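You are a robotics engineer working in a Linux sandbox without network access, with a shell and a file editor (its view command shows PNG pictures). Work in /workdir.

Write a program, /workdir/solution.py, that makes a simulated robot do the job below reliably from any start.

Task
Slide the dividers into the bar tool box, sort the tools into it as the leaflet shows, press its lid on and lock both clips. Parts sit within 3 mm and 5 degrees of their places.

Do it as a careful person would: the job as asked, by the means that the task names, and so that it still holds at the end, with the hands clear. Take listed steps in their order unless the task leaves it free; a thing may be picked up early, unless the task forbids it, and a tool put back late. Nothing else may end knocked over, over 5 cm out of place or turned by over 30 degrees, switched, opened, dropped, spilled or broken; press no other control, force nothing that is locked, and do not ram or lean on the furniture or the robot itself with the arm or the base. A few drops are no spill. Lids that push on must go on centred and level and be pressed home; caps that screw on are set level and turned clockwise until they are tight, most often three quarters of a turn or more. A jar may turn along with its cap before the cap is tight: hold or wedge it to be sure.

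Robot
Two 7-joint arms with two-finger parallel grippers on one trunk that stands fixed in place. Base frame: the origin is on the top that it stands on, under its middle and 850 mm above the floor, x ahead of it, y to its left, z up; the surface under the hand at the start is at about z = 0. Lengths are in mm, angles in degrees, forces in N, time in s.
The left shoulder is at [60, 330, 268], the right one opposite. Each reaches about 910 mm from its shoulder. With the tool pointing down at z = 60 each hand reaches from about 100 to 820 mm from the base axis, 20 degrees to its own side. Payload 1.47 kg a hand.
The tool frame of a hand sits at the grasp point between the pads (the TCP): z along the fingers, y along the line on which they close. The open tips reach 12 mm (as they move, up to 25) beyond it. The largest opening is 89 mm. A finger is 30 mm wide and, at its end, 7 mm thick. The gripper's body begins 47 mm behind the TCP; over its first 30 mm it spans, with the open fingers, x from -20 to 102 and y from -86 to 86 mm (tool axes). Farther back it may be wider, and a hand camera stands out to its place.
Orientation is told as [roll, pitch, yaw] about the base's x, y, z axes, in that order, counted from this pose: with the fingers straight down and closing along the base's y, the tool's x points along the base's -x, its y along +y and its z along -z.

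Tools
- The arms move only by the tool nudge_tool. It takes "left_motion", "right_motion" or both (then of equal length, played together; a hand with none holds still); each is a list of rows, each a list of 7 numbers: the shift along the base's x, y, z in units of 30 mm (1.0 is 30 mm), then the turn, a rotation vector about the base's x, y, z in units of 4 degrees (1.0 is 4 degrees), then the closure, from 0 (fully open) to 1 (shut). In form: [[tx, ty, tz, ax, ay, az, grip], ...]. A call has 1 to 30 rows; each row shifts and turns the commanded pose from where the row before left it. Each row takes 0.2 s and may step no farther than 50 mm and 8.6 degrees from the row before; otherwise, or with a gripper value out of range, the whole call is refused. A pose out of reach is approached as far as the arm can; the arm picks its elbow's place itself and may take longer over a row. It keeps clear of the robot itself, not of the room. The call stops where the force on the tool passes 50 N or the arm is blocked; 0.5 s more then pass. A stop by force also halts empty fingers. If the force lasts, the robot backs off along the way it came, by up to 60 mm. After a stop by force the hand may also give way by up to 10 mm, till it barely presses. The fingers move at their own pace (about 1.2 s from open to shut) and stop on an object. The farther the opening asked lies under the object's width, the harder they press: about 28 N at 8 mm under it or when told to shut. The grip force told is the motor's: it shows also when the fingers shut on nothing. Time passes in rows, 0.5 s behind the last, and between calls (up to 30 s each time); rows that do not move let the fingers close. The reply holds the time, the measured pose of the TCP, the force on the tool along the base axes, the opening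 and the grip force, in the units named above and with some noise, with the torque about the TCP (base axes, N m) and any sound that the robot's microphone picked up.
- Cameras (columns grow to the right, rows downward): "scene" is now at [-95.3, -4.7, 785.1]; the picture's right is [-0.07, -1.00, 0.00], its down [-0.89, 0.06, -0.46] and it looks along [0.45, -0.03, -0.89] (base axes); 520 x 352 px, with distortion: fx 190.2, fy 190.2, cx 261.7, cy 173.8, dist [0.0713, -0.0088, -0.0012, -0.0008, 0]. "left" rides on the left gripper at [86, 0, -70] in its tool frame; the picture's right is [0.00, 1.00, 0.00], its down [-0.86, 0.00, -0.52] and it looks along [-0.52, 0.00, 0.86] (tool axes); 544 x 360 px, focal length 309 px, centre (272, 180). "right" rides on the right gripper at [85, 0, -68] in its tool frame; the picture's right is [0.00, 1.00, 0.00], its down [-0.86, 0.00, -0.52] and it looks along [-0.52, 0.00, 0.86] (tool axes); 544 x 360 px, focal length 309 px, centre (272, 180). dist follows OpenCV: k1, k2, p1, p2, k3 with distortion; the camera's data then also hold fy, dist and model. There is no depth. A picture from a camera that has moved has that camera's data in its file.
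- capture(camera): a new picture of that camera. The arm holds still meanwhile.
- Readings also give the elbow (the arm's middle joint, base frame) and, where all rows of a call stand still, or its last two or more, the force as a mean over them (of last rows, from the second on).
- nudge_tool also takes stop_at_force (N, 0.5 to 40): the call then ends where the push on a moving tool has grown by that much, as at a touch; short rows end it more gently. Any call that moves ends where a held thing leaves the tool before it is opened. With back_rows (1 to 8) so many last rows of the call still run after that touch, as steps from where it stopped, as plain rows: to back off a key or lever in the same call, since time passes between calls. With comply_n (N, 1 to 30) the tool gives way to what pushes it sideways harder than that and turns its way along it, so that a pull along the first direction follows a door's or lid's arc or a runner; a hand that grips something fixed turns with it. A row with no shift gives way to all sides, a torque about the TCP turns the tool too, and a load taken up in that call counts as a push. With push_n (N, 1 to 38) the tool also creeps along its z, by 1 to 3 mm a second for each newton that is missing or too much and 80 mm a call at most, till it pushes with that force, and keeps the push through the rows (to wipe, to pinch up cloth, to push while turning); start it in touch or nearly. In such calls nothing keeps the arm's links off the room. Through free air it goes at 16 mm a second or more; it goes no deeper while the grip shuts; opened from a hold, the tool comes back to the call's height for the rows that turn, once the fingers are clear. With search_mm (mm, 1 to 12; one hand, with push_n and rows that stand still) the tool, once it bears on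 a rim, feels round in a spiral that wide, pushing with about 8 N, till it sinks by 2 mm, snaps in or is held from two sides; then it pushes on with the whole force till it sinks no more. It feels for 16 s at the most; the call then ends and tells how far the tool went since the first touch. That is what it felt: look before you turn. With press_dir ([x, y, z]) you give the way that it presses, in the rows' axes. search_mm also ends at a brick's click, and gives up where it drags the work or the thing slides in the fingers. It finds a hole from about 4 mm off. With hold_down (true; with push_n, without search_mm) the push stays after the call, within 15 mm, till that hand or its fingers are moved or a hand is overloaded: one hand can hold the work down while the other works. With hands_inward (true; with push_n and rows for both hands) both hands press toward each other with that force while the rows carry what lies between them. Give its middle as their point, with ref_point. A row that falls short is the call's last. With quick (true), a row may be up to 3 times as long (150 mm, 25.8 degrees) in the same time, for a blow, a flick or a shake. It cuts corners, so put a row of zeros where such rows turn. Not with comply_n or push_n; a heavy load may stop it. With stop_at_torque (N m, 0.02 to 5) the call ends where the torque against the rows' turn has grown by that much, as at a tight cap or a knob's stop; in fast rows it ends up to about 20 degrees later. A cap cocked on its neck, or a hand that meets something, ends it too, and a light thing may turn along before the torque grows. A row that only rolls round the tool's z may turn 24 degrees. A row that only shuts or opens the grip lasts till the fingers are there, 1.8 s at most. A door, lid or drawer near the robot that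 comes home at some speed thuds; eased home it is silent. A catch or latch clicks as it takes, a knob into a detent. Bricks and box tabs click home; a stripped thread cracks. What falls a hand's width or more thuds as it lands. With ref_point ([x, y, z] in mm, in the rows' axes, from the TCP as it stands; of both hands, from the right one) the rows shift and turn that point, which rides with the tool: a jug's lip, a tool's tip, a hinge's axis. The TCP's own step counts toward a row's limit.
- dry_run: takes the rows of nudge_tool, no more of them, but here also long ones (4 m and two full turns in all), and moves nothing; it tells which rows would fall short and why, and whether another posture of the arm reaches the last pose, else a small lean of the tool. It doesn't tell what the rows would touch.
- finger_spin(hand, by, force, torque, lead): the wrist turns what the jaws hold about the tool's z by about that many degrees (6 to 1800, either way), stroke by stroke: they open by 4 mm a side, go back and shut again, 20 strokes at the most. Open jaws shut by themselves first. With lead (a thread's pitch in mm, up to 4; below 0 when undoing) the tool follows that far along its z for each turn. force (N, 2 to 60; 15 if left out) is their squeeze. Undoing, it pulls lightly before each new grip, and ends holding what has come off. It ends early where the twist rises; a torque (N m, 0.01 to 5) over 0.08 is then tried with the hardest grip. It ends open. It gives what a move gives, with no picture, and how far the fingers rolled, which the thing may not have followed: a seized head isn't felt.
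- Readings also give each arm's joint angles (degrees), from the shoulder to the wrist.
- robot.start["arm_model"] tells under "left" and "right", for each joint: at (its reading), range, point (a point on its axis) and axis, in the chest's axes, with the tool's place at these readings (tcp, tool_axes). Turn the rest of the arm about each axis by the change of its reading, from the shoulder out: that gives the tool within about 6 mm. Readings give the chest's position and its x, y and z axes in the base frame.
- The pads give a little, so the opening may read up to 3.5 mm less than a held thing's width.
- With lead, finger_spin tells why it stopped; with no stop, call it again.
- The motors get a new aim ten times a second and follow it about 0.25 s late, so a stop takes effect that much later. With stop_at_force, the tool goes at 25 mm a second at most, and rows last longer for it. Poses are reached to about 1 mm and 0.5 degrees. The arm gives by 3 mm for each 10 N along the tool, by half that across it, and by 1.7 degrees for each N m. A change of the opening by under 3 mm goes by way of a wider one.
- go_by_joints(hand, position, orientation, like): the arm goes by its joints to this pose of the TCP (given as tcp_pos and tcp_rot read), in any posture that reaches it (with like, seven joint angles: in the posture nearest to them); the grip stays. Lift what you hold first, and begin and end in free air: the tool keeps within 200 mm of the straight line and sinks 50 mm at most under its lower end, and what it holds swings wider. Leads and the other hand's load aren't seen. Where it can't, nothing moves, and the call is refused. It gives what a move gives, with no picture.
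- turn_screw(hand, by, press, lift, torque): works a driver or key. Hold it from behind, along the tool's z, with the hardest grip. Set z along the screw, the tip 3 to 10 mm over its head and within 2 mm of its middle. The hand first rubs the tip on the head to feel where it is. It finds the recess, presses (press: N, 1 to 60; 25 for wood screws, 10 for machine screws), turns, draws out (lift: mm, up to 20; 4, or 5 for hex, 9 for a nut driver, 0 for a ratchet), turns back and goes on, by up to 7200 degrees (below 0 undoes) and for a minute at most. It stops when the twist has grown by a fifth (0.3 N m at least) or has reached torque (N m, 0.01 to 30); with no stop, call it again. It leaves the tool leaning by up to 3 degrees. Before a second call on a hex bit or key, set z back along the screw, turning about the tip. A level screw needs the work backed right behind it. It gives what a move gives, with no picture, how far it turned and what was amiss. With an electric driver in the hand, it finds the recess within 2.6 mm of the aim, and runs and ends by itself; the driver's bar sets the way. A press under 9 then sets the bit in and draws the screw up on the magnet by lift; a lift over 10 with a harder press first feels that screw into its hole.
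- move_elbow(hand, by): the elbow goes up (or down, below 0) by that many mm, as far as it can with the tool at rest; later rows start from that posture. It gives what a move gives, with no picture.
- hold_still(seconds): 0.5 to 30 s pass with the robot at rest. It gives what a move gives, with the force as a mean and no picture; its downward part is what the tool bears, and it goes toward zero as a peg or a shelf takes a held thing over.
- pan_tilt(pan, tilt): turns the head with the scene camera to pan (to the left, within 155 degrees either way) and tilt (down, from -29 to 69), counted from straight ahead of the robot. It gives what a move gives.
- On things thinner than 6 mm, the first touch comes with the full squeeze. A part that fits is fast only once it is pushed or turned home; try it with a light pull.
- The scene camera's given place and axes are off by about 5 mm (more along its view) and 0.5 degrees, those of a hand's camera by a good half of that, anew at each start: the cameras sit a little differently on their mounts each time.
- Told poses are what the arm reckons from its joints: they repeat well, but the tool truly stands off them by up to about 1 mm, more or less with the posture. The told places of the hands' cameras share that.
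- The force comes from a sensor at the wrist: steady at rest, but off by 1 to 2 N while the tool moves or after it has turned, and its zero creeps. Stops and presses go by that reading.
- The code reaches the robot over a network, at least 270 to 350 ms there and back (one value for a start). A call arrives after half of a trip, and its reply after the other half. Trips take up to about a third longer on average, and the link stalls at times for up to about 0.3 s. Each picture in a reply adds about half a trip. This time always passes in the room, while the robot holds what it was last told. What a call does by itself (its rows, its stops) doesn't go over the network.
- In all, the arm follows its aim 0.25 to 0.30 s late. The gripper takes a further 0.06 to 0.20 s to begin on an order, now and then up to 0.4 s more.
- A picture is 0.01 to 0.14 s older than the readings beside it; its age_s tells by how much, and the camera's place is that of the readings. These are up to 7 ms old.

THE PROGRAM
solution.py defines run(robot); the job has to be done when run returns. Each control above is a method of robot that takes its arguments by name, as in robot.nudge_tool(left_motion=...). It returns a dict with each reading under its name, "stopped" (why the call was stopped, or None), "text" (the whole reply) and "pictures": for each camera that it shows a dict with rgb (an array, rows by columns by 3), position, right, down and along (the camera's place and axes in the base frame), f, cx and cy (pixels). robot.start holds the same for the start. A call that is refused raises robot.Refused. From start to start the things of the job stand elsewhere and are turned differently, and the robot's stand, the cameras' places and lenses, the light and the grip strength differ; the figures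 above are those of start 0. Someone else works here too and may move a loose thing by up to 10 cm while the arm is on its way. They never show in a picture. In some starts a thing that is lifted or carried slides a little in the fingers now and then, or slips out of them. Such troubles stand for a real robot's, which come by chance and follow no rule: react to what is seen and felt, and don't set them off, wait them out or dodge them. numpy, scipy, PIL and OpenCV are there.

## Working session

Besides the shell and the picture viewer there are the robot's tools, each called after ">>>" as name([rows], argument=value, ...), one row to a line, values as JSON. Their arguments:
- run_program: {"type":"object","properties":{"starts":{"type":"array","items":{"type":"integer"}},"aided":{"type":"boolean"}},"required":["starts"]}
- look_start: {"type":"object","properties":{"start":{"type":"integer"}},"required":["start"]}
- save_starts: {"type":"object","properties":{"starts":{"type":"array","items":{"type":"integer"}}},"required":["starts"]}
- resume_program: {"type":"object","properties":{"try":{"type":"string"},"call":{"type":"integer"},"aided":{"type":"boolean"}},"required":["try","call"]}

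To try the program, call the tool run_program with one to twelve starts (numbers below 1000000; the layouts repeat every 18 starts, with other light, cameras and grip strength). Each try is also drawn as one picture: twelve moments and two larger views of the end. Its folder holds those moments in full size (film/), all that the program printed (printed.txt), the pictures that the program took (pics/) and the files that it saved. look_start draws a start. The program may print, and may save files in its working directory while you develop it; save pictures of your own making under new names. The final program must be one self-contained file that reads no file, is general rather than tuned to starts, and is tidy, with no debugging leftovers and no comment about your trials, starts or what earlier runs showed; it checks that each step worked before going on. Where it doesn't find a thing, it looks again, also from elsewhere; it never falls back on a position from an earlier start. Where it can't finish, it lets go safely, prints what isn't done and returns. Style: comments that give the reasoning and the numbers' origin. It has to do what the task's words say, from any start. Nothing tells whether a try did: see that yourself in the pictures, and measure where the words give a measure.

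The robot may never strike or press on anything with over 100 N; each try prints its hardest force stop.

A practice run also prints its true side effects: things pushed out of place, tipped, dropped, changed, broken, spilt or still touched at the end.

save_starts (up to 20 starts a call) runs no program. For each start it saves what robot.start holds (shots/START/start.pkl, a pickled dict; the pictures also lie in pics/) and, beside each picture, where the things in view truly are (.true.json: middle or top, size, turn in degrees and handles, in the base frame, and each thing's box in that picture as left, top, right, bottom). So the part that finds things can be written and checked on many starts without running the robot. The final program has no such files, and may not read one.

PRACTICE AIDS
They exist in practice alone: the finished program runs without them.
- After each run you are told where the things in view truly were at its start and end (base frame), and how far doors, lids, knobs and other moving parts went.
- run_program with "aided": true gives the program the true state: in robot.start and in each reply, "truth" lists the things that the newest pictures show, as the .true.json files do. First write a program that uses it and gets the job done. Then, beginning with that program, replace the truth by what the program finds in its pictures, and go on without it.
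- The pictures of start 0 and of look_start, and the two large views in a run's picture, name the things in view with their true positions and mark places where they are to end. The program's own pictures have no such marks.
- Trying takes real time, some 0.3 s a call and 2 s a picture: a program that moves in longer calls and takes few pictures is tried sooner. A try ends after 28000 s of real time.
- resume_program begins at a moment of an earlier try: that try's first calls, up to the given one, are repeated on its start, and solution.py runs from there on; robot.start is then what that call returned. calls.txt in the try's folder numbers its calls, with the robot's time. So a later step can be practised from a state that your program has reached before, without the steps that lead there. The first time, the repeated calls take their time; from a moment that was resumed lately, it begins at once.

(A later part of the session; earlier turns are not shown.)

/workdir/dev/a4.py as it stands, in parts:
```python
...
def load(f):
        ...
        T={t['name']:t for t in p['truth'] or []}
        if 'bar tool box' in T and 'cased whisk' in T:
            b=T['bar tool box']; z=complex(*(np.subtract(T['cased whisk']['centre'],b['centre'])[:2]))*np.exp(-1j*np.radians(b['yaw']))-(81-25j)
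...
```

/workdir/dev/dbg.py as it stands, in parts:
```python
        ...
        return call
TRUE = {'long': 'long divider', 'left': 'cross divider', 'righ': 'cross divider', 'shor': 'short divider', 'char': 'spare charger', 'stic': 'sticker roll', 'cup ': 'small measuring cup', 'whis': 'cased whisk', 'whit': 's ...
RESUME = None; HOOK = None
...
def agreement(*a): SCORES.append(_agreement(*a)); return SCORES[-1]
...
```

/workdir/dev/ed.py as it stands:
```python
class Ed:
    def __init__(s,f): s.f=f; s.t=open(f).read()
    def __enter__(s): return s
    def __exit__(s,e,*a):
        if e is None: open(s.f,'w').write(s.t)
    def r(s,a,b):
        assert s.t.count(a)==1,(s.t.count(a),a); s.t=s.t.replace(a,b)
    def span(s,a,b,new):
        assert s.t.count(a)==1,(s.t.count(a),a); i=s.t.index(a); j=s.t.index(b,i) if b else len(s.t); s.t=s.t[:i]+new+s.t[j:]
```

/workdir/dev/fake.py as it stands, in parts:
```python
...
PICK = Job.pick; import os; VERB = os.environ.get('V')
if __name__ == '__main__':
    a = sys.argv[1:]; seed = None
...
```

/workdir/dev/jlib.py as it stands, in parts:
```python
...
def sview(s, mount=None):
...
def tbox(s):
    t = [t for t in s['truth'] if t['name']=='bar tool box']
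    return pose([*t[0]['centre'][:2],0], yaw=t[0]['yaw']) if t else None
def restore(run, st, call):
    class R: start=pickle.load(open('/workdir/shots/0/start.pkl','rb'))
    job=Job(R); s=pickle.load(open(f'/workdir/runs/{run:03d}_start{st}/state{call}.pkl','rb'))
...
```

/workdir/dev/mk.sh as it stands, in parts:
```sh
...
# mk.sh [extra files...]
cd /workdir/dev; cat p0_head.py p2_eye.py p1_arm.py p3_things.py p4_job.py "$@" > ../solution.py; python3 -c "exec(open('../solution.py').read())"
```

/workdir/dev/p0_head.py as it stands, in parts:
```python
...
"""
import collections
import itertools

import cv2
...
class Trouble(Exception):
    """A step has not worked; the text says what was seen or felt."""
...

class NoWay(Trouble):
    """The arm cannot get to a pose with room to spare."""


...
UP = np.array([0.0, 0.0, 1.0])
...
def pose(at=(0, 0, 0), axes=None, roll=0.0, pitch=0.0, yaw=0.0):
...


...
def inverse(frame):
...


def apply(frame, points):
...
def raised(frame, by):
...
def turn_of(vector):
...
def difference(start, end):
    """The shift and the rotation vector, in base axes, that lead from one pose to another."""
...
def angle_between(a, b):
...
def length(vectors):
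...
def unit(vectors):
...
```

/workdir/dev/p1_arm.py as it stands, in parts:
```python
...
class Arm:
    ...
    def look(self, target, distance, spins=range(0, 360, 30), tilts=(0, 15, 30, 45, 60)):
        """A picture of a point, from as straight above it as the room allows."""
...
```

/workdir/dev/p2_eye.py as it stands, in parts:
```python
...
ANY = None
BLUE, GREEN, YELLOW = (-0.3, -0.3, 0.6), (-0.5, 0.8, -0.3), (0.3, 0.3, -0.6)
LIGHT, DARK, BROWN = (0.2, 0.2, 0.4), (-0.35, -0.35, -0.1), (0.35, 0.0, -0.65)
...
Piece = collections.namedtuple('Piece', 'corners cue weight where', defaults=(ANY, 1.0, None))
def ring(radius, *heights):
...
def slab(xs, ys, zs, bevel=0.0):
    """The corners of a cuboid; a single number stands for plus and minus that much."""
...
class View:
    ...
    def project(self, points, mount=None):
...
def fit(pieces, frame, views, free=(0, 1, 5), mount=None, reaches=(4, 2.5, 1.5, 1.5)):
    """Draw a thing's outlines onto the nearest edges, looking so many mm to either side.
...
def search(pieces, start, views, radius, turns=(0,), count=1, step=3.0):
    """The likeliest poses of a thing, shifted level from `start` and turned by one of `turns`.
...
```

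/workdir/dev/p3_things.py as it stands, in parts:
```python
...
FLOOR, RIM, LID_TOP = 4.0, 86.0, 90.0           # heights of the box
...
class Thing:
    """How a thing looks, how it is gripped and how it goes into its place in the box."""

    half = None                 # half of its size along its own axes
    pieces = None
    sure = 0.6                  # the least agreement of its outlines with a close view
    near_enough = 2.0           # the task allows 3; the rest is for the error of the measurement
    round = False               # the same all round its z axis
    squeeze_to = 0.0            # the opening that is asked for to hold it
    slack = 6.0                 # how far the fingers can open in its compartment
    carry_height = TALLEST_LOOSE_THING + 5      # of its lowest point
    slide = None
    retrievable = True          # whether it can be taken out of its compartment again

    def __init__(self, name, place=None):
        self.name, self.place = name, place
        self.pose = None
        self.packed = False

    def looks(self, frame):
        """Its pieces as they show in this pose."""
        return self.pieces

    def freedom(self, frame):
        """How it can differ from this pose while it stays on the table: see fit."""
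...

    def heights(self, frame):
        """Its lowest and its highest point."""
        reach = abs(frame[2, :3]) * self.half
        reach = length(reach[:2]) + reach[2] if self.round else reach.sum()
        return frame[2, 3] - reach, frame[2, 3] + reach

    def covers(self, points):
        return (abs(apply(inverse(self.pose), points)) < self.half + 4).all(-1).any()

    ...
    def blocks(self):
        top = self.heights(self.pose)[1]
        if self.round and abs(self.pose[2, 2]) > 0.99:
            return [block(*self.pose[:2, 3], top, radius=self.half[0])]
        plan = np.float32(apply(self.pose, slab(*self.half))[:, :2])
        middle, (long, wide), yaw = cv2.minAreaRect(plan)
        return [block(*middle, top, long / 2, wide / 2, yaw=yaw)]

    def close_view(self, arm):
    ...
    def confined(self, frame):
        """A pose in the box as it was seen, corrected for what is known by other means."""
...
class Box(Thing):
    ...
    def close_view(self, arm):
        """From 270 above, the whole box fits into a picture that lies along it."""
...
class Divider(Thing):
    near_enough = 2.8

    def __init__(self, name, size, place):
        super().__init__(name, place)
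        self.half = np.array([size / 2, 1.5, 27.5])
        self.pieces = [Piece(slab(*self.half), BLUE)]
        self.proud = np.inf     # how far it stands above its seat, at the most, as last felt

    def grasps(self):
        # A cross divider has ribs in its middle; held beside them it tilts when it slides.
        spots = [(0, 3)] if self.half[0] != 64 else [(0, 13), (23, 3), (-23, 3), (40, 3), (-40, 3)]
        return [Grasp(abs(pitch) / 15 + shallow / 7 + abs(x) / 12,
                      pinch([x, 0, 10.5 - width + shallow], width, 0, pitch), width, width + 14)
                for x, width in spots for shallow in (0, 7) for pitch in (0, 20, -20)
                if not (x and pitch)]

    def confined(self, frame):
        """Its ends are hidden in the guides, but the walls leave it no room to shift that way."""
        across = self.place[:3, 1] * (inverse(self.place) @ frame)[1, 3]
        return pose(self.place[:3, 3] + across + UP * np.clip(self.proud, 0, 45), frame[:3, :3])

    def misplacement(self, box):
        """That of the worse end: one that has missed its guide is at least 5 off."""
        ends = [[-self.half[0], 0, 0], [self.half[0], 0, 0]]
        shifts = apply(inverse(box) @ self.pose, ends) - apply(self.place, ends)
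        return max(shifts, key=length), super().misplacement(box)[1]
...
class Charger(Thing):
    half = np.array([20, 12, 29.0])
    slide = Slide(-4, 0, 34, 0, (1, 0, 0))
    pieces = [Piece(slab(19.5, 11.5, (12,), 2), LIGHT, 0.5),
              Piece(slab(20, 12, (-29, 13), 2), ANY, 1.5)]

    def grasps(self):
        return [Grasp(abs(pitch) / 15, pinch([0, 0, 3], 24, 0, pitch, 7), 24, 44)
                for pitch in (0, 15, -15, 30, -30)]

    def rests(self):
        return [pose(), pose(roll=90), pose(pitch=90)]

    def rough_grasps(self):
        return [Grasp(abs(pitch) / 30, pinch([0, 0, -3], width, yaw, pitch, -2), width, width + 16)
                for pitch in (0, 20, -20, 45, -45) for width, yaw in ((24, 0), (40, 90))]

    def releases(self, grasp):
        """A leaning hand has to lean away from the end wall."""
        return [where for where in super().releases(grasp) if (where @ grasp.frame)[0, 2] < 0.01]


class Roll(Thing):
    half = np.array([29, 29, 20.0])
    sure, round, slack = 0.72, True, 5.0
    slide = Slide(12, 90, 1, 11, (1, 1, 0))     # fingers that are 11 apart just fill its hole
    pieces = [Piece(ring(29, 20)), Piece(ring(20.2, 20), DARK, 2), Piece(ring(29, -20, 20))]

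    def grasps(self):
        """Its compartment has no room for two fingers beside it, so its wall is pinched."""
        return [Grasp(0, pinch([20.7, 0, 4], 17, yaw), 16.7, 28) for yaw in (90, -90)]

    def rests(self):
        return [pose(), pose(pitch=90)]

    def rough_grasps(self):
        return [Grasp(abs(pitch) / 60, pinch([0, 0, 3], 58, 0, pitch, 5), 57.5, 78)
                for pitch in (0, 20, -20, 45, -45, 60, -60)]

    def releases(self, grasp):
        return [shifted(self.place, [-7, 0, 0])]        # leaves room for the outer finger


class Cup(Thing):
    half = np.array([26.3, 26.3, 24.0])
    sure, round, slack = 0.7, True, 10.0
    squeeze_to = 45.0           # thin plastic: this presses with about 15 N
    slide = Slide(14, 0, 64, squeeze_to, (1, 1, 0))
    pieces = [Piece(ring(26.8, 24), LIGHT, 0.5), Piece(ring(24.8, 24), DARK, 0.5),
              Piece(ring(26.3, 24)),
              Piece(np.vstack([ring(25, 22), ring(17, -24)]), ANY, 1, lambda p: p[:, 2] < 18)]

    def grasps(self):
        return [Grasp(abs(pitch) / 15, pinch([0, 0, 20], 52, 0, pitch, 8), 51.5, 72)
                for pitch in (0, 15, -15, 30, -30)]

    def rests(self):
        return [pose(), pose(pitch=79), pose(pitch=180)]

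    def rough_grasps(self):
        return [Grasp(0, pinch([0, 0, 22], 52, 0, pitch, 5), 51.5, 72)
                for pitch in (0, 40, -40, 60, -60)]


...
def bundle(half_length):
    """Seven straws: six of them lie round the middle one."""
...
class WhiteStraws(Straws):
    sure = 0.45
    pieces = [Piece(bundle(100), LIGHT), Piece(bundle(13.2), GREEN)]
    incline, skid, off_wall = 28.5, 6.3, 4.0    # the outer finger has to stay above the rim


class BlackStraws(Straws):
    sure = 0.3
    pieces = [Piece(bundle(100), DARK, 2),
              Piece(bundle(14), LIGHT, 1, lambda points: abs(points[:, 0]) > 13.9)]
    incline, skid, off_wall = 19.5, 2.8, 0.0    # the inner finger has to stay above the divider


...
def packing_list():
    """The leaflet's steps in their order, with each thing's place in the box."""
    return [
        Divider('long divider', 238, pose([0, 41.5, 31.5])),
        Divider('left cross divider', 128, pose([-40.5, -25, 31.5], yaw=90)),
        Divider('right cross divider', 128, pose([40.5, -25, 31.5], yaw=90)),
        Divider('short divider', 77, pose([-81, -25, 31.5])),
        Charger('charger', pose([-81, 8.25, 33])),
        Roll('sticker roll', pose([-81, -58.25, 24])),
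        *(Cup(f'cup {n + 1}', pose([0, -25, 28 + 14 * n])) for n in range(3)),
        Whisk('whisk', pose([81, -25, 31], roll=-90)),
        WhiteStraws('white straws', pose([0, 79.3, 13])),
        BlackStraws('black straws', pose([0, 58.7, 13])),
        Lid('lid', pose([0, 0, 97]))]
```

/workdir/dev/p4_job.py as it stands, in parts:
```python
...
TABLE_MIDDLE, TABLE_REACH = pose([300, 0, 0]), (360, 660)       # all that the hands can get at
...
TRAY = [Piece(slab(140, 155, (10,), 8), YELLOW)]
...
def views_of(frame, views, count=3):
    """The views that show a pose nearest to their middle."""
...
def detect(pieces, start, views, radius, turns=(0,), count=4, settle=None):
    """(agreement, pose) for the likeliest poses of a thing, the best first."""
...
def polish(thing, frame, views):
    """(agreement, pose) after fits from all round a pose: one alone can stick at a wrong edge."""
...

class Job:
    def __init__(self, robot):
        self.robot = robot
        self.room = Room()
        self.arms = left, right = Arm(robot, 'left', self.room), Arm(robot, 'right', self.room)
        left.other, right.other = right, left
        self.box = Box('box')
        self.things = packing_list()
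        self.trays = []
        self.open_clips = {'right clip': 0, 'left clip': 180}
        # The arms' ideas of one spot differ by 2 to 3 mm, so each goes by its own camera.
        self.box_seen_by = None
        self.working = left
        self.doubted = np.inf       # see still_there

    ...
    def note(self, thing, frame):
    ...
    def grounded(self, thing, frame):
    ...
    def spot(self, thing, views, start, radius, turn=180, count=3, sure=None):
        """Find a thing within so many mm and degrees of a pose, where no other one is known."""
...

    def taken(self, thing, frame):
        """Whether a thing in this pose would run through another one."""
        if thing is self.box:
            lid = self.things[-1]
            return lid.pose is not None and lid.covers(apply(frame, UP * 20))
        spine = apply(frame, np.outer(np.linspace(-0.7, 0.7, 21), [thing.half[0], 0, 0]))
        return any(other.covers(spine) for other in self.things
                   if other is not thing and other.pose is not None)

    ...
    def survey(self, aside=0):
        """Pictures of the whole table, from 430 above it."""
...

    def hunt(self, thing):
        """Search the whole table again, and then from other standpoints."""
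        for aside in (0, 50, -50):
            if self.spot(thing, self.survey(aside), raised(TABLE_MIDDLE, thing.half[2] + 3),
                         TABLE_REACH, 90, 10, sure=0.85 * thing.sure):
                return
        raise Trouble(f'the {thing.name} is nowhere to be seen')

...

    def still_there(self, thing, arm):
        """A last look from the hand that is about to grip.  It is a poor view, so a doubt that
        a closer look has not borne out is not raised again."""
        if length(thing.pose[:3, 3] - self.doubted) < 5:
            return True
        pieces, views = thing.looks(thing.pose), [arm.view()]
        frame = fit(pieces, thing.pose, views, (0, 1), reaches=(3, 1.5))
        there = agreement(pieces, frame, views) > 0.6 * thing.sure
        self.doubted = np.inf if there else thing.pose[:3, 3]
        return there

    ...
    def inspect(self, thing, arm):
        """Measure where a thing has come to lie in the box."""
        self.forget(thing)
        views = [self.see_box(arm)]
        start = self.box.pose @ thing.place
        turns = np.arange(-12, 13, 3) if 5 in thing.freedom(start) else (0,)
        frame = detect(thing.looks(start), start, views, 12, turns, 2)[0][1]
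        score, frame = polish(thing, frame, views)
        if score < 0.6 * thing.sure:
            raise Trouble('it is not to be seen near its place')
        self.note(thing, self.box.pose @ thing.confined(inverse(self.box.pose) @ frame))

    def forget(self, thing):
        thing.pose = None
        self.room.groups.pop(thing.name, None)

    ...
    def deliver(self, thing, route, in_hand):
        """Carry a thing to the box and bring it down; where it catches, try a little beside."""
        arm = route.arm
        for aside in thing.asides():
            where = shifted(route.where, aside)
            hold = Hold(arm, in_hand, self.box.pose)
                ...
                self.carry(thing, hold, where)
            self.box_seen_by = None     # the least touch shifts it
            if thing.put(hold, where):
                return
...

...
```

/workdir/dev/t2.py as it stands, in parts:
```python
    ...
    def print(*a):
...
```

View /tmp/m.png

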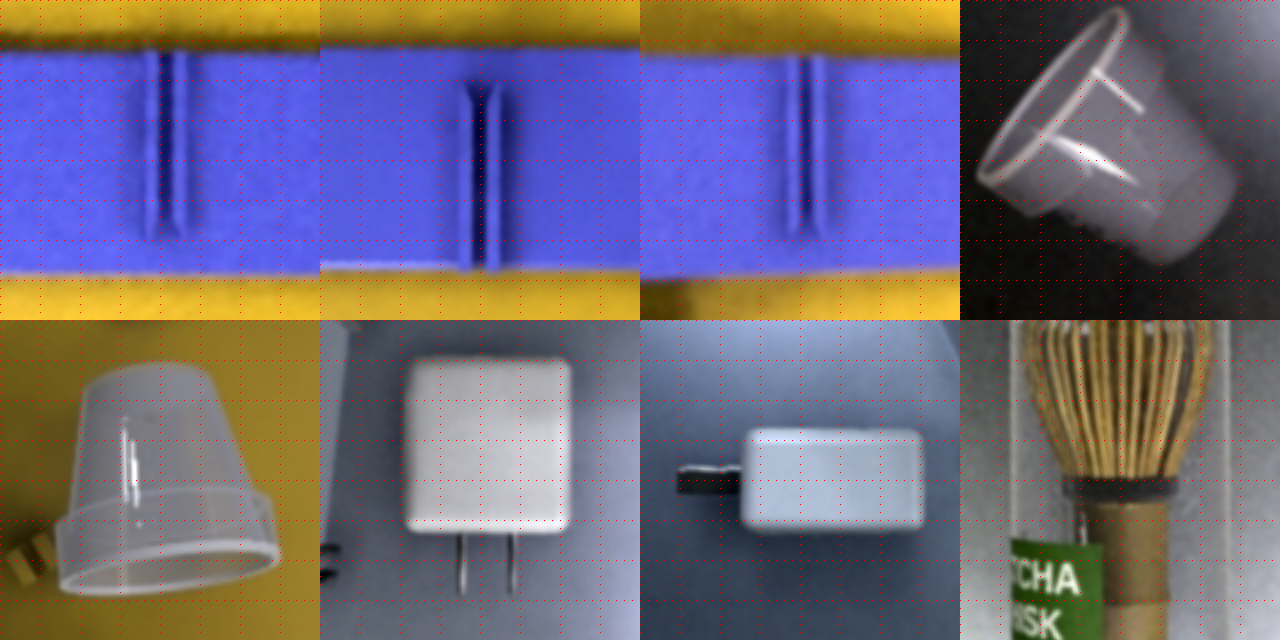

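```bash
cd /workdir/dev; python3 - <<'E'
from ed import Ed
with Ed('p3_things.py') as e:
    e.r("""    pieces = None
    sure = 0.6 ""","""    pieces = None
    lying = None                # its pieces when it lies on its side, if they are other ones
    doubles = ()                # turns that leave its outline nearly as it was
    sure = 0.6 """)
    e.r("""        self.packed = False

    def looks(self, frame):
        \"\"\"Its pieces as they show in this pose.\"\"\"
        return self.pieces
""","""        self.seen_by = None     # the arms' ideas of a spot differ by 2 to 3, so each has to look
        self.fallen = False     # whether it may lie anyhow: over an edge, or on another thing
        self.packed = False

    def looks(self, frame):
        return self.lying if self.lying and abs(frame[2, 2]) < 0.7 else self.pieces
""")
    e.span("    def heights(self, frame):\n        \"\"\"Its lowest","    def covers",'''    def hull(self):
        return ring(self.half[0], self.half[2], -self.half[2]) if self.round else slab(*self.half)

    def heights(self, frame):
        """Its lowest and its highest point."""
        heights = apply(frame, self.hull())[:, 2]
        return heights.min(), heights.max()

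''')
    e.r("plan = np.float32(apply(self.pose, slab(*self.half))[:, :2])","plan = np.float32(apply(self.pose, self.hull())[:, :2])")
    e.r("""    def heights(self, frame):
        return frame[2, 3], frame[2, 3] + RIM
""","""    def hull(self):
        return slab(127, 97, (0, RIM))
""")
    e.r("""    near_enough = 2.8

    def __init__(self, name, size, place):
        super().__init__(name, place)
        self.half = np.array([size / 2, 1.5, 27.5])
        self.pieces = [Piece(slab(*self.half), BLUE)]
        self.proud = np.inf     # how far it stands above its seat, at the most, as last felt
""","""    near_enough = 2.8
    doubles = [pose(roll=180)]

    def __init__(self, name, size, ribs, place):
        super().__init__(name, place)
        self.half, self.ribs = np.array([size / 2, 1.5, 27.5]), ribs
        self.pieces = [Piece(slab(*self.half), BLUE)]
        # The grooves between its ribs run out at its lower edge only.
        self.lying = self.pieces + [Piece(slab((x - 2, x + 2), 1.5, (-27.5, -17)), DARK, 0.15,
                                          lambda points: abs(points[:, 2] + 22) < 4) for x in ribs]
        self.proud = np.inf     # how far it stands above its seat, at the most, as last felt

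    def hull(self):
        return np.vstack([slab(*self.half)] + [slab((x,), 6.5, (-27.5, 17)) for x in self.ribs])

    def rests(self):
        return [pose(), pose(roll=90)]
""")
    e.r("""              Piece(slab(20, 12, (-29, 13), 2), ANY, 1.5)]
""","""              Piece(slab(20, 12, (-29, 13), 2), ANY, 1.5)]
    lying = [Piece(pieces[1].corners, cue) for cue in (ANY, LIGHT)] + [
        Piece(slab((x - 1, x + 1), 3.2, (13, 29)), DARK, 0.3, lambda points: points[:, 2] > 16)
        for x in (-6.3, 6.3)]
    doubles = [pose([0, 0, -8], pitch=pitch) @ pose([0, 0, 8]) for pitch in (90, 180, 270)]
""")
    e.r("""ANY, 1, lambda p: p[:, 2] < 18)]
""","""ANY, 1, lambda p: p[:, 2] < 18)]
    lying = [Piece(ring(26.3, 24), LIGHT, 0.6), Piece(ring(26, 24, 9), ANY, 0.6)] + [
        Piece(np.vstack([ring(23, 9), ring(16.3, -24)]), cue, 0.7, lambda p: p[:, 2] < 8)
        for cue in (ANY, LIGHT)]

    def hull(self):
        return np.vstack([ring(26, 24, 9), ring(16.3, -24)])
""")
    e.r("pose(pitch=79)","pose(pitch=74)")
    e.r("""
    def looks(self, frame):
        return self.pieces if abs(frame[2, 2]) > 0.7 else self.lying
""","""    doubles = [pose(pitch=180)]
""")
    e.r("238, pose","238, (-40.5, 40.5), pose"); e.r("128, pose([-40","128, (0,), pose([-40"); e.r("128, pose([40","128, (0,), pose([40"); e.r("77, pose","77, (), pose")
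with Ed('p4_job.py') as e:
    e.r("""class Job:
""",'''def pin_down(thing, frame, views):
    """(agreement, pose) of a thing that may be propped up; `frame` is its pose if it is not."""
    def judged(frame):
        return agreement(pieces, frame, views), frame

    def best_of(frames):
        return max(map(judged, frames), key=lambda pair: pair[0])

    def near(frame):
        return search(pieces, frame, views, 15, np.arange(-12, 13, 3), step=2)[0]

    pieces, starts = thing.looks(frame), []
    for lift in (0, 7, 15, 25, 38, 55):
        starts.append(raised(frame, lift))
        for axis, half in zip(frame[:3, :3].T, thing.half):
            if abs(axis[2]) < 0.5 and 0 < lift < half / 2:
                slope = np.cross(UP, axis) * np.degrees(lift / half)
                starts += [pose(starts[-1][:3, 3], turn_of(sign * slope) @ frame[:3, :3])
                           for sign in (1, -1)]
    level = polish(thing, near(frame), views)
    propped = best_of(fit(pieces, near(start), views, range(6), reaches=(7, 5, 3, 2, 1.5))
                      for start in starts)
    frame = propped[1] if propped[0] > level[0] + 0.05 else level[1]
    return best_of(frame @ double for double in [pose(), *thing.doubles]
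                   if thing.looks(frame @ double) is pieces)


class Job:
''')
    e.r("""    def taken(self, thing, frame):""",'''    def sightings(self, thing, views, middle, radius):
        """Poses in which a thing may show in some views, however it lies; the likeliest first."""
        found, step = [], min(15, 300 / length(thing.half[:2]))
        for rest in thing.rests():
            start = self.grounded(thing, pose(middle[:3, 3]) @ rest)
            turns = np.arange(0, 360, step) if 5 in thing.freedom(start) else (0,)
            found += detect(thing.looks(start), start, views, radius, turns, 8,
                            lambda frame: self.grounded(thing, frame))
        return [(score, frame) for score, frame in sorted(found, key=lambda option: -option[0])
                if score > 0.7 * thing.sure and not self.taken(thing, frame)]

    def taken(self, thing, frame):''')
E
cat > v8.py <<'E'
from jlib import *
TRUE = {'long': 'long divider', 'left': 'cross divider', 'righ': 'cross divider', 'shor': 'short divider', 'char': 'spare charger', 'stic': 'sticker roll', 'cup ': 'small measuring cup', 'whis': 'cased whisk', 'whit': 'straw bundle', 'blac': 'straw bundle', 'lid': 'tool box lid', 'box': 'bar tool box'}
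def mk(st,S):
    class R: start=pickle.load(open('/workdir/shots/0/start.pkl','rb'))
    job=Job(R); job.note(job.box,S[-1]['box']); sv=[sview(s) for s in S[-10:] if s['tag'].startswith('survey')]
    job.trays=[f for _,f in detect(TRAY,TABLE_MIDDLE,sv,TABLE_REACH,np.arange(0,180,1.5))[:2]]
    return job,sv
if __name__=='__main__':
  for st in map(int,sys.argv[1:]):
    S=load(35,st); job,sv=mk(st,S)
    for i,s in enumerate(S):
        if not s['tag'].startswith('close'): continue
        th=[t for t in job.things if t.name==s['tag'][6:]][0]; v=sview(s); a=sview(S[i-1])
        t=min((t for t in s['truth'] if t['name']==TRUE[th.name[:4]]),key=lambda t:abs(v.project(np.array(t['centre']))-v.centre)); c=np.array(t['centre'])
        same=[np.array(x['centre']) for q in S[-10:] for x in q['truth'] if x['name']==t['name']]
        t0=time.time(); C=job.sightings(th,sv,TABLE_MIDDLE,TABLE_REACH); t1=time.time()
        ok=lambda f:min([length((f[:3,3]-p)[:2]) for p in same],default=99)<15
        txt=' '.join(f"{'*' if length((f[:3,3]-c)[:2])<15 else '+' if ok(f) else ''}{sc:.2f}/{angle_between(f[:3,2],UP):.0f}".replace('0.','.') for sc,f in C[:4])
        D=[x for x in job.sightings(th,[a],pose(c),30) if length((x[1][:3,3]-c)[:2])<20]
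        res='none'
        if D:
            V=[v]+([max(views_of(pose(c),sv,2),key=lambda w:angle_between(unit(w.told[:3,3]-c),unit(v.told[:3,3]-c)))] if min([length(c-p) for p in same],default=9)<1.5 else [a])
            sc,f=pin_down(th,D[0][1],V); res=f"{D[0][0]:.2f}->{sc:.2f} {(f[:3,3]-c).round().astype(int).tolist()} {angle_between(f[:3,2],UP):.0f}/{t['tilt']}"
        print(th.name[:8],st,f'{t1-t0:.0f}s',txt,'|',res,flush=True)
E
(python3 v8.py 0 3 4 > /tmp/o1 2>&1 & python3 v8.py 5 8 15 > /tmp/o2 2>&1; wait); sort /tmp/o1 /tmp/o2 | cut -c1-120 | sed 's/, /,/g'
```

```text
                                     ~~~~^^^^^^^^^^^^^^^^^^^^^^^^^^^^^^^^^^^^^^^^^^^^^^^^^^^^^^^^^
                                     ~~~~^^^^^^^^^^^^^^^^^^^^^^^^^^^^^^^^^^^^^^^^^^^^^^^^^^^^^^^^^
    for f in ('p3_things','p4_job'): exec(compile(open(f'/workdir/dev/{f}.py').read(),f,'exec'))
    for f in ('p3_things','p4_job'): exec(compile(open(f'/workdir/dev/{f}.py').read(),f,'exec'))
    from jlib import *
    from jlib import *
  File "/workdir/dev/jlib.py",line 2,in <module>
  File "/workdir/dev/jlib.py",line 2,in <module>
  File "/workdir/dev/v8.py",line 1,in <module>
  File "/workdir/dev/v8.py",line 1,in <module>
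  File "p3_things",line 261,in <module>
  File "p3_things",line 261,in <module>
  File "p3_things",line 266,in Charger
  File "p3_things",line 266,in Charger
NameError: name 'pieces' is not defined. Did you mean: 'Piece'?
NameError: name 'pieces' is not defined. Did you mean: 'Piece'?
Traceback (most recent call last):
Traceback (most recent call last):
```

```bash
cd /workdir/dev; sed -i 's/Piece(pieces\[1\].corners, cue)/Piece(slab(20, 12, (-29, 13), 2), cue)/' p3_things.py; (python3 v8.py 0 3 4 > /tmp/o1 2>&1 & python3 v8.py 5 8 15 > /tmp/o2 2>&1; wait); sort /tmp/o1 /tmp/o2 | cut -c1-120 | sed 's/, /,/g'
```

```text
black st 0 1s .41/0 .39/0 .32/0 .29/0 | 0.66->0.76 [1,2,-1] 24/95
black st 15 0s *.76/0 .42/0 .38/0 .32/0 | 0.85->0.80 [0,1,0] 0/180
black st 8 1s *.62/0 .43/0 .35/0 .35/0 | 0.73->0.70 [0,1,-6] 0/58
charger 0 2s *.84/0 *.71/90 .57/90 .50/0 | 0.86->0.84 [-7,4,9] 0/90
charger 15 1s *.63/90 .54/0 .49/0 .48/0 | 0.64->0.59 [0,1,0] 90/90
charger 3 2s *.87/0 *.72/90 .64/90 .48/0 | 0.81->0.92 [-2,-10,9] 0/90
charger 4 2s *.80/0 .64/0 .55/90 *.53/90 | 0.77->0.84 [-2,7,9] 0/90
charger 5 2s *.59/90 .51/0 .47/0 .46/0 | 0.59->0.73 [8,1,10] 21/90
charger 8 2s .54/0 *.53/0 .49/0 .46/0 | 0.56->0.73 [-6,4,14] 11/87
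cup 1 0 2s *.90/0 +.89/0 +.87/0 .63/0 | 1.00->0.91 [0,1,0] 0/0
cup 1 4 2s +.65/180 +.63/74 .54/74 .52/74 | 0.56->0.61 [1,0,1] 74/74
cup 1 5 2s +.81/180 +.81/74 .56/180 .52/0 | 0.51->0.74 [-1,-1,2] 72/74
cup 1 8 2s *.67/74 +.59/74 | 0.78->0.79 [1,0,1] 74/74
cup 2 0 2s +.90/0 *.89/0 +.87/0 .63/0 | 0.98->0.91 [1,-1,0] 0/0
cup 2 15 2s +.86/74 +.74/0 | 0.72->0.76 [1,2,3] 72/74
cup 2 4 2s +.65/180 *.63/74 .54/74 .52/74 | 0.75->0.87 [1,1,1] 72/74
cup 2 5 2s *.81/180 +.81/74 .56/180 .52/0 | 0.83->0.91 [-1,-3,12] 175/176
cup 3 15 2s +.86/74 *.74/0 | 0.95->0.96 [2,2,0] 0/0
cup 3 3 2s +.88/0 .63/0 *.60/74 +.56/74 | none
cup 3 4 2s *.65/180 +.63/74 .54/74 .52/74 | 0.69->0.77 [1,3,16] 175/180
cup 3 5 2s +.81/180 *.81/74 .56/180 .52/0 | 0.84->0.84 [0,0,1] 74/74
cup 3 8 2s +.67/74 *.59/74 | 0.55->0.74 [1,-1,1] 74/74
left cro 5 1s *.93/90 +.87/0 .81/0 .79/0 | 0.98->0.93 [0,0,0] 90/90
long div 15 1s .67/0 .67/0 .65/0 .64/0 | 0.72->0.85 [1,0,1] 96/96
long div 4 1s .68/0 *.67/90 .66/0 .61/0 | 0.99->0.77 [0,-1,0] 90/90
long div 8 1s .68/0 .68/0 .64/0 .63/0 | 0.71->0.95 [1,-2,1] 90/90
right cr 0 1s +.87/0 +.85/90 .83/0 .80/0 | 0.91->0.90 [0,-1,0] 0/0
right cr 3 1s .65/0 .63/0 .62/0 .57/0 | 0.79->0.74 [-2,1,3] 88/90
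short di 0 0s .84/0 .75/0 *.74/90 .74/0 | 0.78->0.79 [0,1,0] 90/90
short di 15 0s *.93/90 .79/0 .76/0 .72/0 | 0.99->0.98 [1,0,-2] 90/90
short di 3 0s .64/0 .47/0 | 0.79->0.79 [2,2,-7] 90/95
short di 4 0s *.93/90 .77/90 .74/0 .70/0 | 0.93->0.93 [0,0,0] 90/90
short di 5 0s *.90/90 .76/0 .75/0 .74/90 | 0.89->0.96 [1,-2,-2] 90/88
short di 8 0s .78/0 .71/0 .70/0 .67/90 | 0.91->0.95 [1,1,-5] 90/95
sticker  0 1s *.95/0 .55/90 .51/90 | 0.98->0.97 [2,2,-2] 0/4
sticker  3 1s *.82/0 .55/0 | 0.98->0.98 [2,1,-2] 0/5
sticker  4 1s *.70/90 | 0.69->0.53 [2,0,0] 85/90
sticker  5 1s *.94/0 .56/90 | 0.99->0.98 [0,0,0] 0/0
sticker  8 1s .52/90 | 0.70->0.56 [0,-4,2] 82/90
whisk 0 1s *.61/90 .42/90 .37/0 .35/0 | 0.58->0.64 [1,1,0] 90/90
whisk 15 1s *.60/90 .52/90 .50/90 .47/90 | 0.82->0.72 [1,1,0] 90/90
whisk 3 1s *.57/90 .43/90 .41/90 .38/90 | 0.52->0.53 [2,0,0] 90/90
whisk 4 1s *.82/90 .54/90 .39/0 | 0.67->0.84 [-1,0,0] 90/90
whisk 5 1s *.75/90 .44/0 .43/90 .43/90 | 0.69->0.75 [0,-2,0] 90/90
whisk 8 1s *.55/90 .46/90 | 0.50->0.58 [1,-1,0] 90/90
white st 3 1s *.41/0 .33/0 | 0.75->0.76 [2,2,7] 4/0
white st 5 1s *.82/0 .36/0 | 0.87->0.89 [0,-2,-2] 0/120
```

```bash
cd /workdir/dev; cat > /tmp/f4.py <<'E'
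import sys; sys.path.insert(0,'/workdir/dev')
from jlib import *
T=packing_list()
rows={}
for st in (1,3,5,8,9,10,13,15):
    S=load(34,st); seen=set()
    for s in S:
        if s['tag']!='locate box': continue
        v=[sview(s)]; B=tbox(s)
        if any(t['name']=='tool box lid' and t['centre'][2]>80 for t in s['truth']): continue
        B=polish(Box('b'),B,v)[1]
        def there(th): return any(length((B@th.place)[:3,3]-t['centre'])<10 for t in s['truth'])
        n=sum(map(there,T))
        if n in seen: continue
        seen.add(n)
        def sc(th):
            F=B@th.place; tu=np.arange(-12,13,3) if 5 in th.freedom(F) else (0,)
            return polish(th,detect(th.looks(F),F,v,12,tu,2)[0][1],v)[0]
        if 7<=n<=9: rows.setdefault(f'cups {n-6}',[]).append('/'.join('%.0f'%(100*sc(t)) for t in T[6:9]))
        if n<13: rows.setdefault('absent '+T[n].name,[]).append('%.0f'%(100*sc(T[n])))
        if n: rows.setdefault('present '+T[n-1].name,[]).append('%.0f'%(100*sc(T[n-1])))
for k in sorted(rows,key=lambda k:k.split(' ',1)[1]): print(k,*rows[k])
E
python3 /tmp/f4.py
```

```text
cups 1 92/80/52 100/90/59 100/87/55 100/81/53 100/82/53 100/89/54 100/89/54 100/84/53
cups 2 88/94/76 88/99/81 91/100/83 93/100/74 86/99/76 91/100/87 92/100/81 90/100/84
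cups 3 77/88/96 72/87/100 76/87/99 64/83/100 71/85/99 67/84/100 77/89/100 78/86/100
absent black straws 39 41 44 32 48 29 29
present black straws 77 85 80 82 62 80 77
absent charger 35 39 37 51 42 43 37 34
present charger 75 91 95 90 63 90 95 93
absent cup 1 36 17 23 20 21 19 20 15
present cup 1 92 100 100 100 100 100 100 100
absent cup 2 80 90 87 81 82 89 89 84
present cup 2 94 99 100 100 99 100 100 100
absent cup 3 76 81 83 74 76 87 81 84
present cup 3 96 100 99 100 99 100 100 100
absent left cross divider 6 6 6 6 6 6 6 6
present left cross divider 46 73 76 74 41 74 77 67
absent lid 25 28 26 27 24 22 27
absent long divider 6 6 2 6 6 6 6 1
present long divider 87 62 89 51 73 59 91 91
absent right cross divider 7 6 7 6 6 6 8 7
present right cross divider 79 47 56 49 79 48 53 53
absent short divider 7 6 10 5 6 14 5 7
present short divider 64 68 60 79 64 80 59 53
absent sticker roll 25 17 22 22 25 19 23 20
present sticker roll 86 96 94 95 87 97 96 93
absent whisk 20 20 26 27 19 28 22 24
present whisk 76 80 78 80 78 80 84 88
absent white straws 9 22 24 23 7 23 22 16
present white straws 55 59 56 68 49 54 55
```

```bash
cd /workdir/dev; cat > a6.py <<'E'
import glob,re,sys,numpy as np
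R={}
for run in sys.argv[1:]:
  for f in glob.glob(f'/workdir/runs/{int(run):03d}_*/log.txt'):
    stage='survey'
    for l in open(f):
        if l.startswith('STEP'): stage='close'
        m=re.match(r'(SPOT|STILL|INSPECT) ([a-z ]+?)(?: \d)? (?:(True|False) )?([01]\.\d\d)',l)
        if m:
            k=(m[2].replace('left ','').replace('right ',''), stage if m[1]=='SPOT' else m[1].lower())
            R.setdefault(k[0],{}).setdefault(k[1],[]).append(m[4][2:]+('F' if m[3]=='False' else '') if m[4][0]=='0' else '99')
for k,d in R.items(): print(k.ljust(14),' | '.join(f"{s}({len(v)}) "+' '.join(sorted(v)[:5]) for s,v in sorted(d.items())))
E
python3 a6.py 32 33 34
```

```text
lid            close(15) 92 92 92 94 94 | inspect(15) 71 75 79 84 87 | still(15) 73 79 82 82 83 | survey(36) 80 80 80 80 80
box            close(583) 56 57 57 58 58 | survey(18) 49 50 51 51 53
charger        close(20) 93 93 94 95 95 | inspect(40) 85 86 86 87 88 | still(20) 67 68 69 69 70 | survey(18) 68 71 72 75 83
sticker roll   close(21) 97 99 99 99 99 | inspect(63) 86 87 87 88 88 | still(21) 92 93 94 94 95 | survey(18) 88 90 90 93 94
whisk          close(18) 62 63 64 66 68 | inspect(55) 82 84 84 84 84 | still(17) 46 48 50 53 53 | survey(18) 66 69 71 71 74
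white straws   close(31) 79 80 80 80 80 | inspect(21) 82 83 83 86 86 | still(16) 52 52 52 52 53 | survey(18) 53 76 76 77 78
black straws   close(31) 55 58 66 67 67 | inspect(21) 84 84 85 85 85 | still(15) 48 51 59 60 63 | survey(18) 59 59 60 60 61
cup            close(60) 14F 86 94 95 95 | inspect(71) 88 90 91 92 94 | still(53) 03F 79 80 80 82 | survey(54) 90 90 90 92 92
long divider   close(18) 87 91 91 92 93 | inspect(21) 87 88 88 88 88 | still(18) 93 93 93 93 94
cross divider  close(41) 73 74 81 81 82 | inspect(36) 85 86 87 87 87 | still(36) 75 77 79 80 81
short divider  close(19) 93 93 95 95 95 | inspect(19) 84 85 86 87 87 | still(18) 81 83 87 89 95
```

```bash
cd /workdir/dev; python3 - <<'E'
from ed import Ed
with Ed('p3_things.py') as e:
    e.r("""    lying = None                # its pieces when it lies on its side, if they are other ones
""","""    lying = None                # its pieces when it does not stand, if they are other ones
""")
    e.r("""    near_enough = 2.0           # the task""","""    sure_packed = 0.5           # the same for a view of the whole box
    near_enough = 2.0           # the task""")
    e.r("""    near_enough = 2.8
    doubles""","""    sure_packed, near_enough = 0.3, 2.8
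    doubles""")
    e.r("""DARK, 0.3, lambda points: points[:, 2] > 16)
        for x in (-6.3, 6.3)]
    doubles = [pose([0, 0, -8], pitch=pitch) @ pose([0, 0, 8]) for pitch in (90, 180, 270)]
""","""DARK, 0.5, lambda points: points[:, 2] > 16)
        for x in (-6.3, 6.3)]
    doubles = [pose([0, 0, -8], pitch=pitch) @ pose([0, 0, 8]) for pitch in (90, 180, 270)]
    sure_packed = 0.58

    def looks(self, frame):
        \"\"\"Only its prongs tell whether it stands or lies on its narrow side.\"\"\"
        return self.lying if self.fallen else self.pieces
""")
    e.r("""Piece(ring(29, -20, 20))]
""","""Piece(ring(29, -20, 20))]
    lying = [Piece(ring(29, -20, 20), cue) for cue in (ANY, LIGHT)]
""")
    e.r("""        for cue in (ANY, LIGHT)]

    def hull(self):""","""        for cue in (ANY, LIGHT)]
    upturned = [Piece(ring(26, 9)), Piece(ring(26, 9, 24), LIGHT), Piece(ring(16.3, -24))]

    def looks(self, frame):
        return self.upturned if frame[2, 2] < -0.7 else super().looks(frame)

    def hull(self):""")
    e.r("""    sure = 0.45
    pieces = [Piece(bundle(100), LIGHT)""","""    sure, sure_packed = 0.5, 0.37
    pieces = [Piece(bundle(100), LIGHT)""")
    e.r("""    sure = 0.3
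""","""    sure, sure_packed = 0.45, 0.55
""")
with Ed('p4_job.py') as e:
    e.r("""    propped = best_of(fit(pieces, near(start), views, range(6), reaches=(7, 5, 3, 2, 1.5))
                      for start in starts)
""","""    fits = [fit(pieces, near(start), views, range(6), reaches=(7, 5, 3, 2, 1.5))
            for start in starts]
    propped = best_of([level[1]] + [found for found in fits if found[2, :3] @ frame[2, :3] > 0.8])
""")
    e.r("""        # The arms' ideas of one spot differ by 2 to 3 mm, so each goes by its own camera.
        self.box_seen_by = None
""","")
    e.span("    def hunt(self, thing):","    def still_there",'''    def leads(self, thing, around):
        """Batches of sightings: near a pose, on the whole table, and from other standpoints."""
        arm = self.arms[int(around[1, 3] < 0)]
        with contextlib.suppress(NoWay):
            yield self.sightings(thing, [arm.look(around[:3, 3] * (1, 1, 0), 430)], around, 220)
        for aside in (0, 50):
            views = self.survey(aside)
            yield self.sightings(thing, views, TABLE_MIDDLE, TABLE_REACH)
            # The views of a thing that is propped up do not coincide, so each is searched alone.
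            yield [sighting for view in views
                   for sighting in self.sightings(thing, [view], TABLE_MIDDLE, TABLE_REACH)]

    def hunt(self, thing, around):
        """Search for a thing that may have fallen, and look closely at the likeliest spots."""
        thing.fallen, found, tried = True, [(0, None, None)], []
        for sightings in self.leads(thing, around):
            limit = len(tried) + 4
            for _, frame in sorted(sightings, key=lambda option: -option[0]):
                if len(tried) == limit or found[-1][0] > thing.sure + 0.22:
                    break
                if all(length(frame[:2, 3] - spot) > 30 for spot in tried):
                    tried.append(frame[:2, 3])
                    arm = self.arms[int(frame[1, 3] < 0)]
                    self.note(thing, frame)
                    with contextlib.suppress(NoWay):
                        found.append((*self.examine(thing, arm), arm))
            score, frame, thing.seen_by = max(found, key=lambda option: option[0])
            if score > thing.sure_fallen:
                return self.note(thing, frame)
            self.forget(thing)
        raise Missing(f'the {thing.name} is nowhere to be seen')

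    def examine(self, thing, arm):
        """(agreement, pose) of a fallen thing in two close views from different sides."""
        views = [thing.close_view(arm), arm.look(thing.pose[:3, 3], 250, tilts=(30, 45, 15))]
        sightings = sorted(self.sightings(thing, views[:1], thing.pose, 40),
                           key=lambda option: -option[0])
        return max((pin_down(thing, frame, views) for _, frame in sightings[:3]),
                   key=lambda option: option[0], default=(0, None))

    def locate(self, thing, arm):
        """A close view of a thing, which is sought farther and farther if it has been moved."""
        before, thing.seen_by = thing.pose, None
        if thing.fallen:
            score, frame = self.examine(thing, arm)
            if score < 0.9 * thing.sure_fallen:
                return self.hunt(thing, before)
            thing.seen_by = arm
            return self.note(thing, frame)
        for attempt in range(5):
            before, view = thing.pose, thing.close_view(arm)
            if not self.spot(thing, [view], before, 18, 12, 2):
                views = self.survey(attempt * 15) if attempt else [arm.look(before[:3, 3], 400)]
                if not self.spot(thing, views, before, 130, 90) and thing is not self.box:
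                    return self.hunt(thing, before)
            elif length(difference(before, thing.pose)[0]) < 12:
                self.note(thing, polish(thing, thing.pose, [view])[1])
                thing.seen_by = arm
                return view
        raise Missing(f'the {thing.name} cannot be made out')

    def see_box(self, arm):
        view = self.locate(self.box, arm)
        for thing in self.things:
            if thing.packed:
                self.note(thing, self.box.pose @ thing.place)
        return view

''')
    e.r("""        \"\"\"Poses in which a thing may show in some views, however it lies; the likeliest first.\"\"\"""","""        \"\"\"(agreement, pose) for the ways in which a thing may show in views, however it lies.\"\"\"""")
    e.r("for score, frame in sorted(found, key=lambda option: -option[0])\n                if score > 0.7 * thing.sure and","for score, frame in found\n                if score > 0.75 * thing.sure_fallen and")
    e.span("        if score < 0.6 * thing.sure:\n            raise Trouble('it is not to be seen near","    def forget",'''        if score < thing.sure_packed * (1 if thing.fallen else 0.7) or (
                isinstance(thing, Cup) and score < polish(thing, raised(frame, -14), views)[0]):
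            raise Trouble('it is not to be seen near its place')
        self.note(thing, self.box.pose @ thing.confined(inverse(self.box.pose) @ frame))
        thing.seen_by, thing.fallen = arm, False

''')
    e.r("            self.box_seen_by = None     # the least","            self.box.seen_by = None     # the least")
with Ed('p0_head.py') as e:
    e.r("import collections\n","import collections\nimport contextlib\n")
    e.r('''class NoWay(Trouble):''','''class Missing(Trouble):
    """A thing has been sought everywhere in vain."""


class NoWay(Trouble):''')
with Ed('p3_things.py') as e:
    e.r("""    sure_packed = 0.5           # the same for a view of the whole box
""","""    sure_packed = 0.5           # the same for a view of the whole box
    sure_fallen = 0.5           # and for two views when it lies anyhow
""")
    e.r("    sure_packed, near_enough = 0.3, 2.8\n","    sure_packed, sure_fallen, near_enough = 0.3, 0.7, 2.8\n")
    e.r("    sure_packed = 0.58\n","    sure_packed, sure_fallen = 0.58, 0.55\n")
    e.r("    sure, round, slack = 0.72, True, 5.0\n","    sure, sure_fallen, round, slack = 0.72, 0.6, True, 5.0\n")
    e.r("    sure, round, slack = 0.7, True, 10.0\n","    sure, sure_fallen, round, slack = 0.7, 0.58, True, 10.0\n")
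with Ed('v8.py') as e:
    e.r("t0=time.time(); C=job.sightings(th,sv,TABLE_MIDDLE,TABLE_REACH);","th.fallen=True; t0=time.time(); C=sorted(job.sightings(th,sv,TABLE_MIDDLE,TABLE_REACH),key=lambda o:-o[0]);")
    e.r("if length((x[1][:3,3]-c)[:2])<20]","if length((x[1][:3,3]-c)[:2])<20]; D.sort(key=lambda o:-o[0])")
    e.r("sc,f=pin_down(th,D[0][1],V);","sc,f=max((pin_down(th,d[1],V) for d in D[:3]),key=lambda o:o[0]);")
    e.r("        th=[t for","        if not any(k in s['tag'] for k in os.environ.get('K','c').split(',')): continue\n        th=[t for")
E
export K=charger,cup,stick; (python3 v8.py 0 3 4 > /tmp/o1 2>&1 & python3 v8.py 5 8 15 > /tmp/o2 2>&1; wait); sort /tmp/o1 /tmp/o2 | cut -c1-120 | sed 's/, /,/g'
```

```text
charger 0 2s *.68/90 *.54/0 .50/90 | 0.54->0.73 [1,0,0] 90/90
charger 15 2s *.60/90 | 0.55->0.57 [1,1,0] 90/90
charger 3 2s *.66/90 *.55/0 .54/90 .45/90 | 0.68->0.71 [0,-2,0] 90/90
charger 4 2s *.51/90 .48/90 *.45/0 | 0.59->0.69 [0,-1,1] 90/90
charger 5 2s *.56/90 .43/90 | 0.50->0.78 [1,-2,0] 90/90
charger 8 2s .42/90 | 0.46->0.57 [1,0,-4] 90/87
cup 1 0 2s *.90/0 +.89/0 +.87/0 .63/0 | 1.00->0.91 [0,1,0] 0/0
cup 1 4 2s +.64/180 +.63/74 .54/74 .52/74 | 0.56->0.61 [1,0,1] 74/74
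cup 1 5 2s +.81/74 +.79/180 .52/0 .51/180 | 0.51->0.74 [-1,-1,2] 72/74
cup 1 8 2s *.67/74 +.59/74 .48/74 | 0.78->0.79 [1,0,1] 74/74
cup 2 0 2s +.90/0 *.89/0 +.87/0 .63/0 | 0.98->0.91 [1,-1,0] 0/0
cup 2 15 2s +.86/74 +.74/0 *.46/74 | 0.72->0.76 [1,2,3] 72/74
cup 2 4 2s +.64/180 *.63/74 .54/74 .52/74 | 0.75->0.87 [1,1,1] 72/74
cup 2 5 2s +.81/74 *.79/180 .52/0 .51/180 | 0.88->0.95 [1,-2,2] 174/176
cup 3 15 2s +.86/74 *.74/0 +.46/74 | 0.95->0.96 [2,2,0] 0/0
cup 3 3 2s +.88/0 .63/0 *.60/74 +.56/74 | none
cup 3 4 2s *.64/180 +.63/74 .54/74 .52/74 | 0.79->0.73 [1,1,0] 180/180
cup 3 5 2s *.81/74 +.79/180 .52/0 .51/180 | 0.84->0.84 [0,0,1] 74/74
cup 3 8 2s +.67/74 *.59/74 .48/74 | 0.55->0.74 [1,-1,1] 74/74
sticker  0 1s *.95/0 .55/90 .50/0 .50/90 | 0.98->0.97 [2,2,-2] 0/4
sticker  3 1s *.82/0 .55/0 *.51/90 | 0.98->0.98 [2,1,-2] 0/5
sticker  4 1s *.85/90 .51/90 .51/90 .48/90 | 0.94->0.96 [-1,-1,1] 90/90
sticker  5 1s *.94/0 .51/90 .48/90 .45/90 | 0.99->0.98 [0,0,0] 0/0
sticker  8 1s *.73/90 .63/90 .51/90 .50/90 | 0.93->0.87 [1,-1,0] 90/90
```

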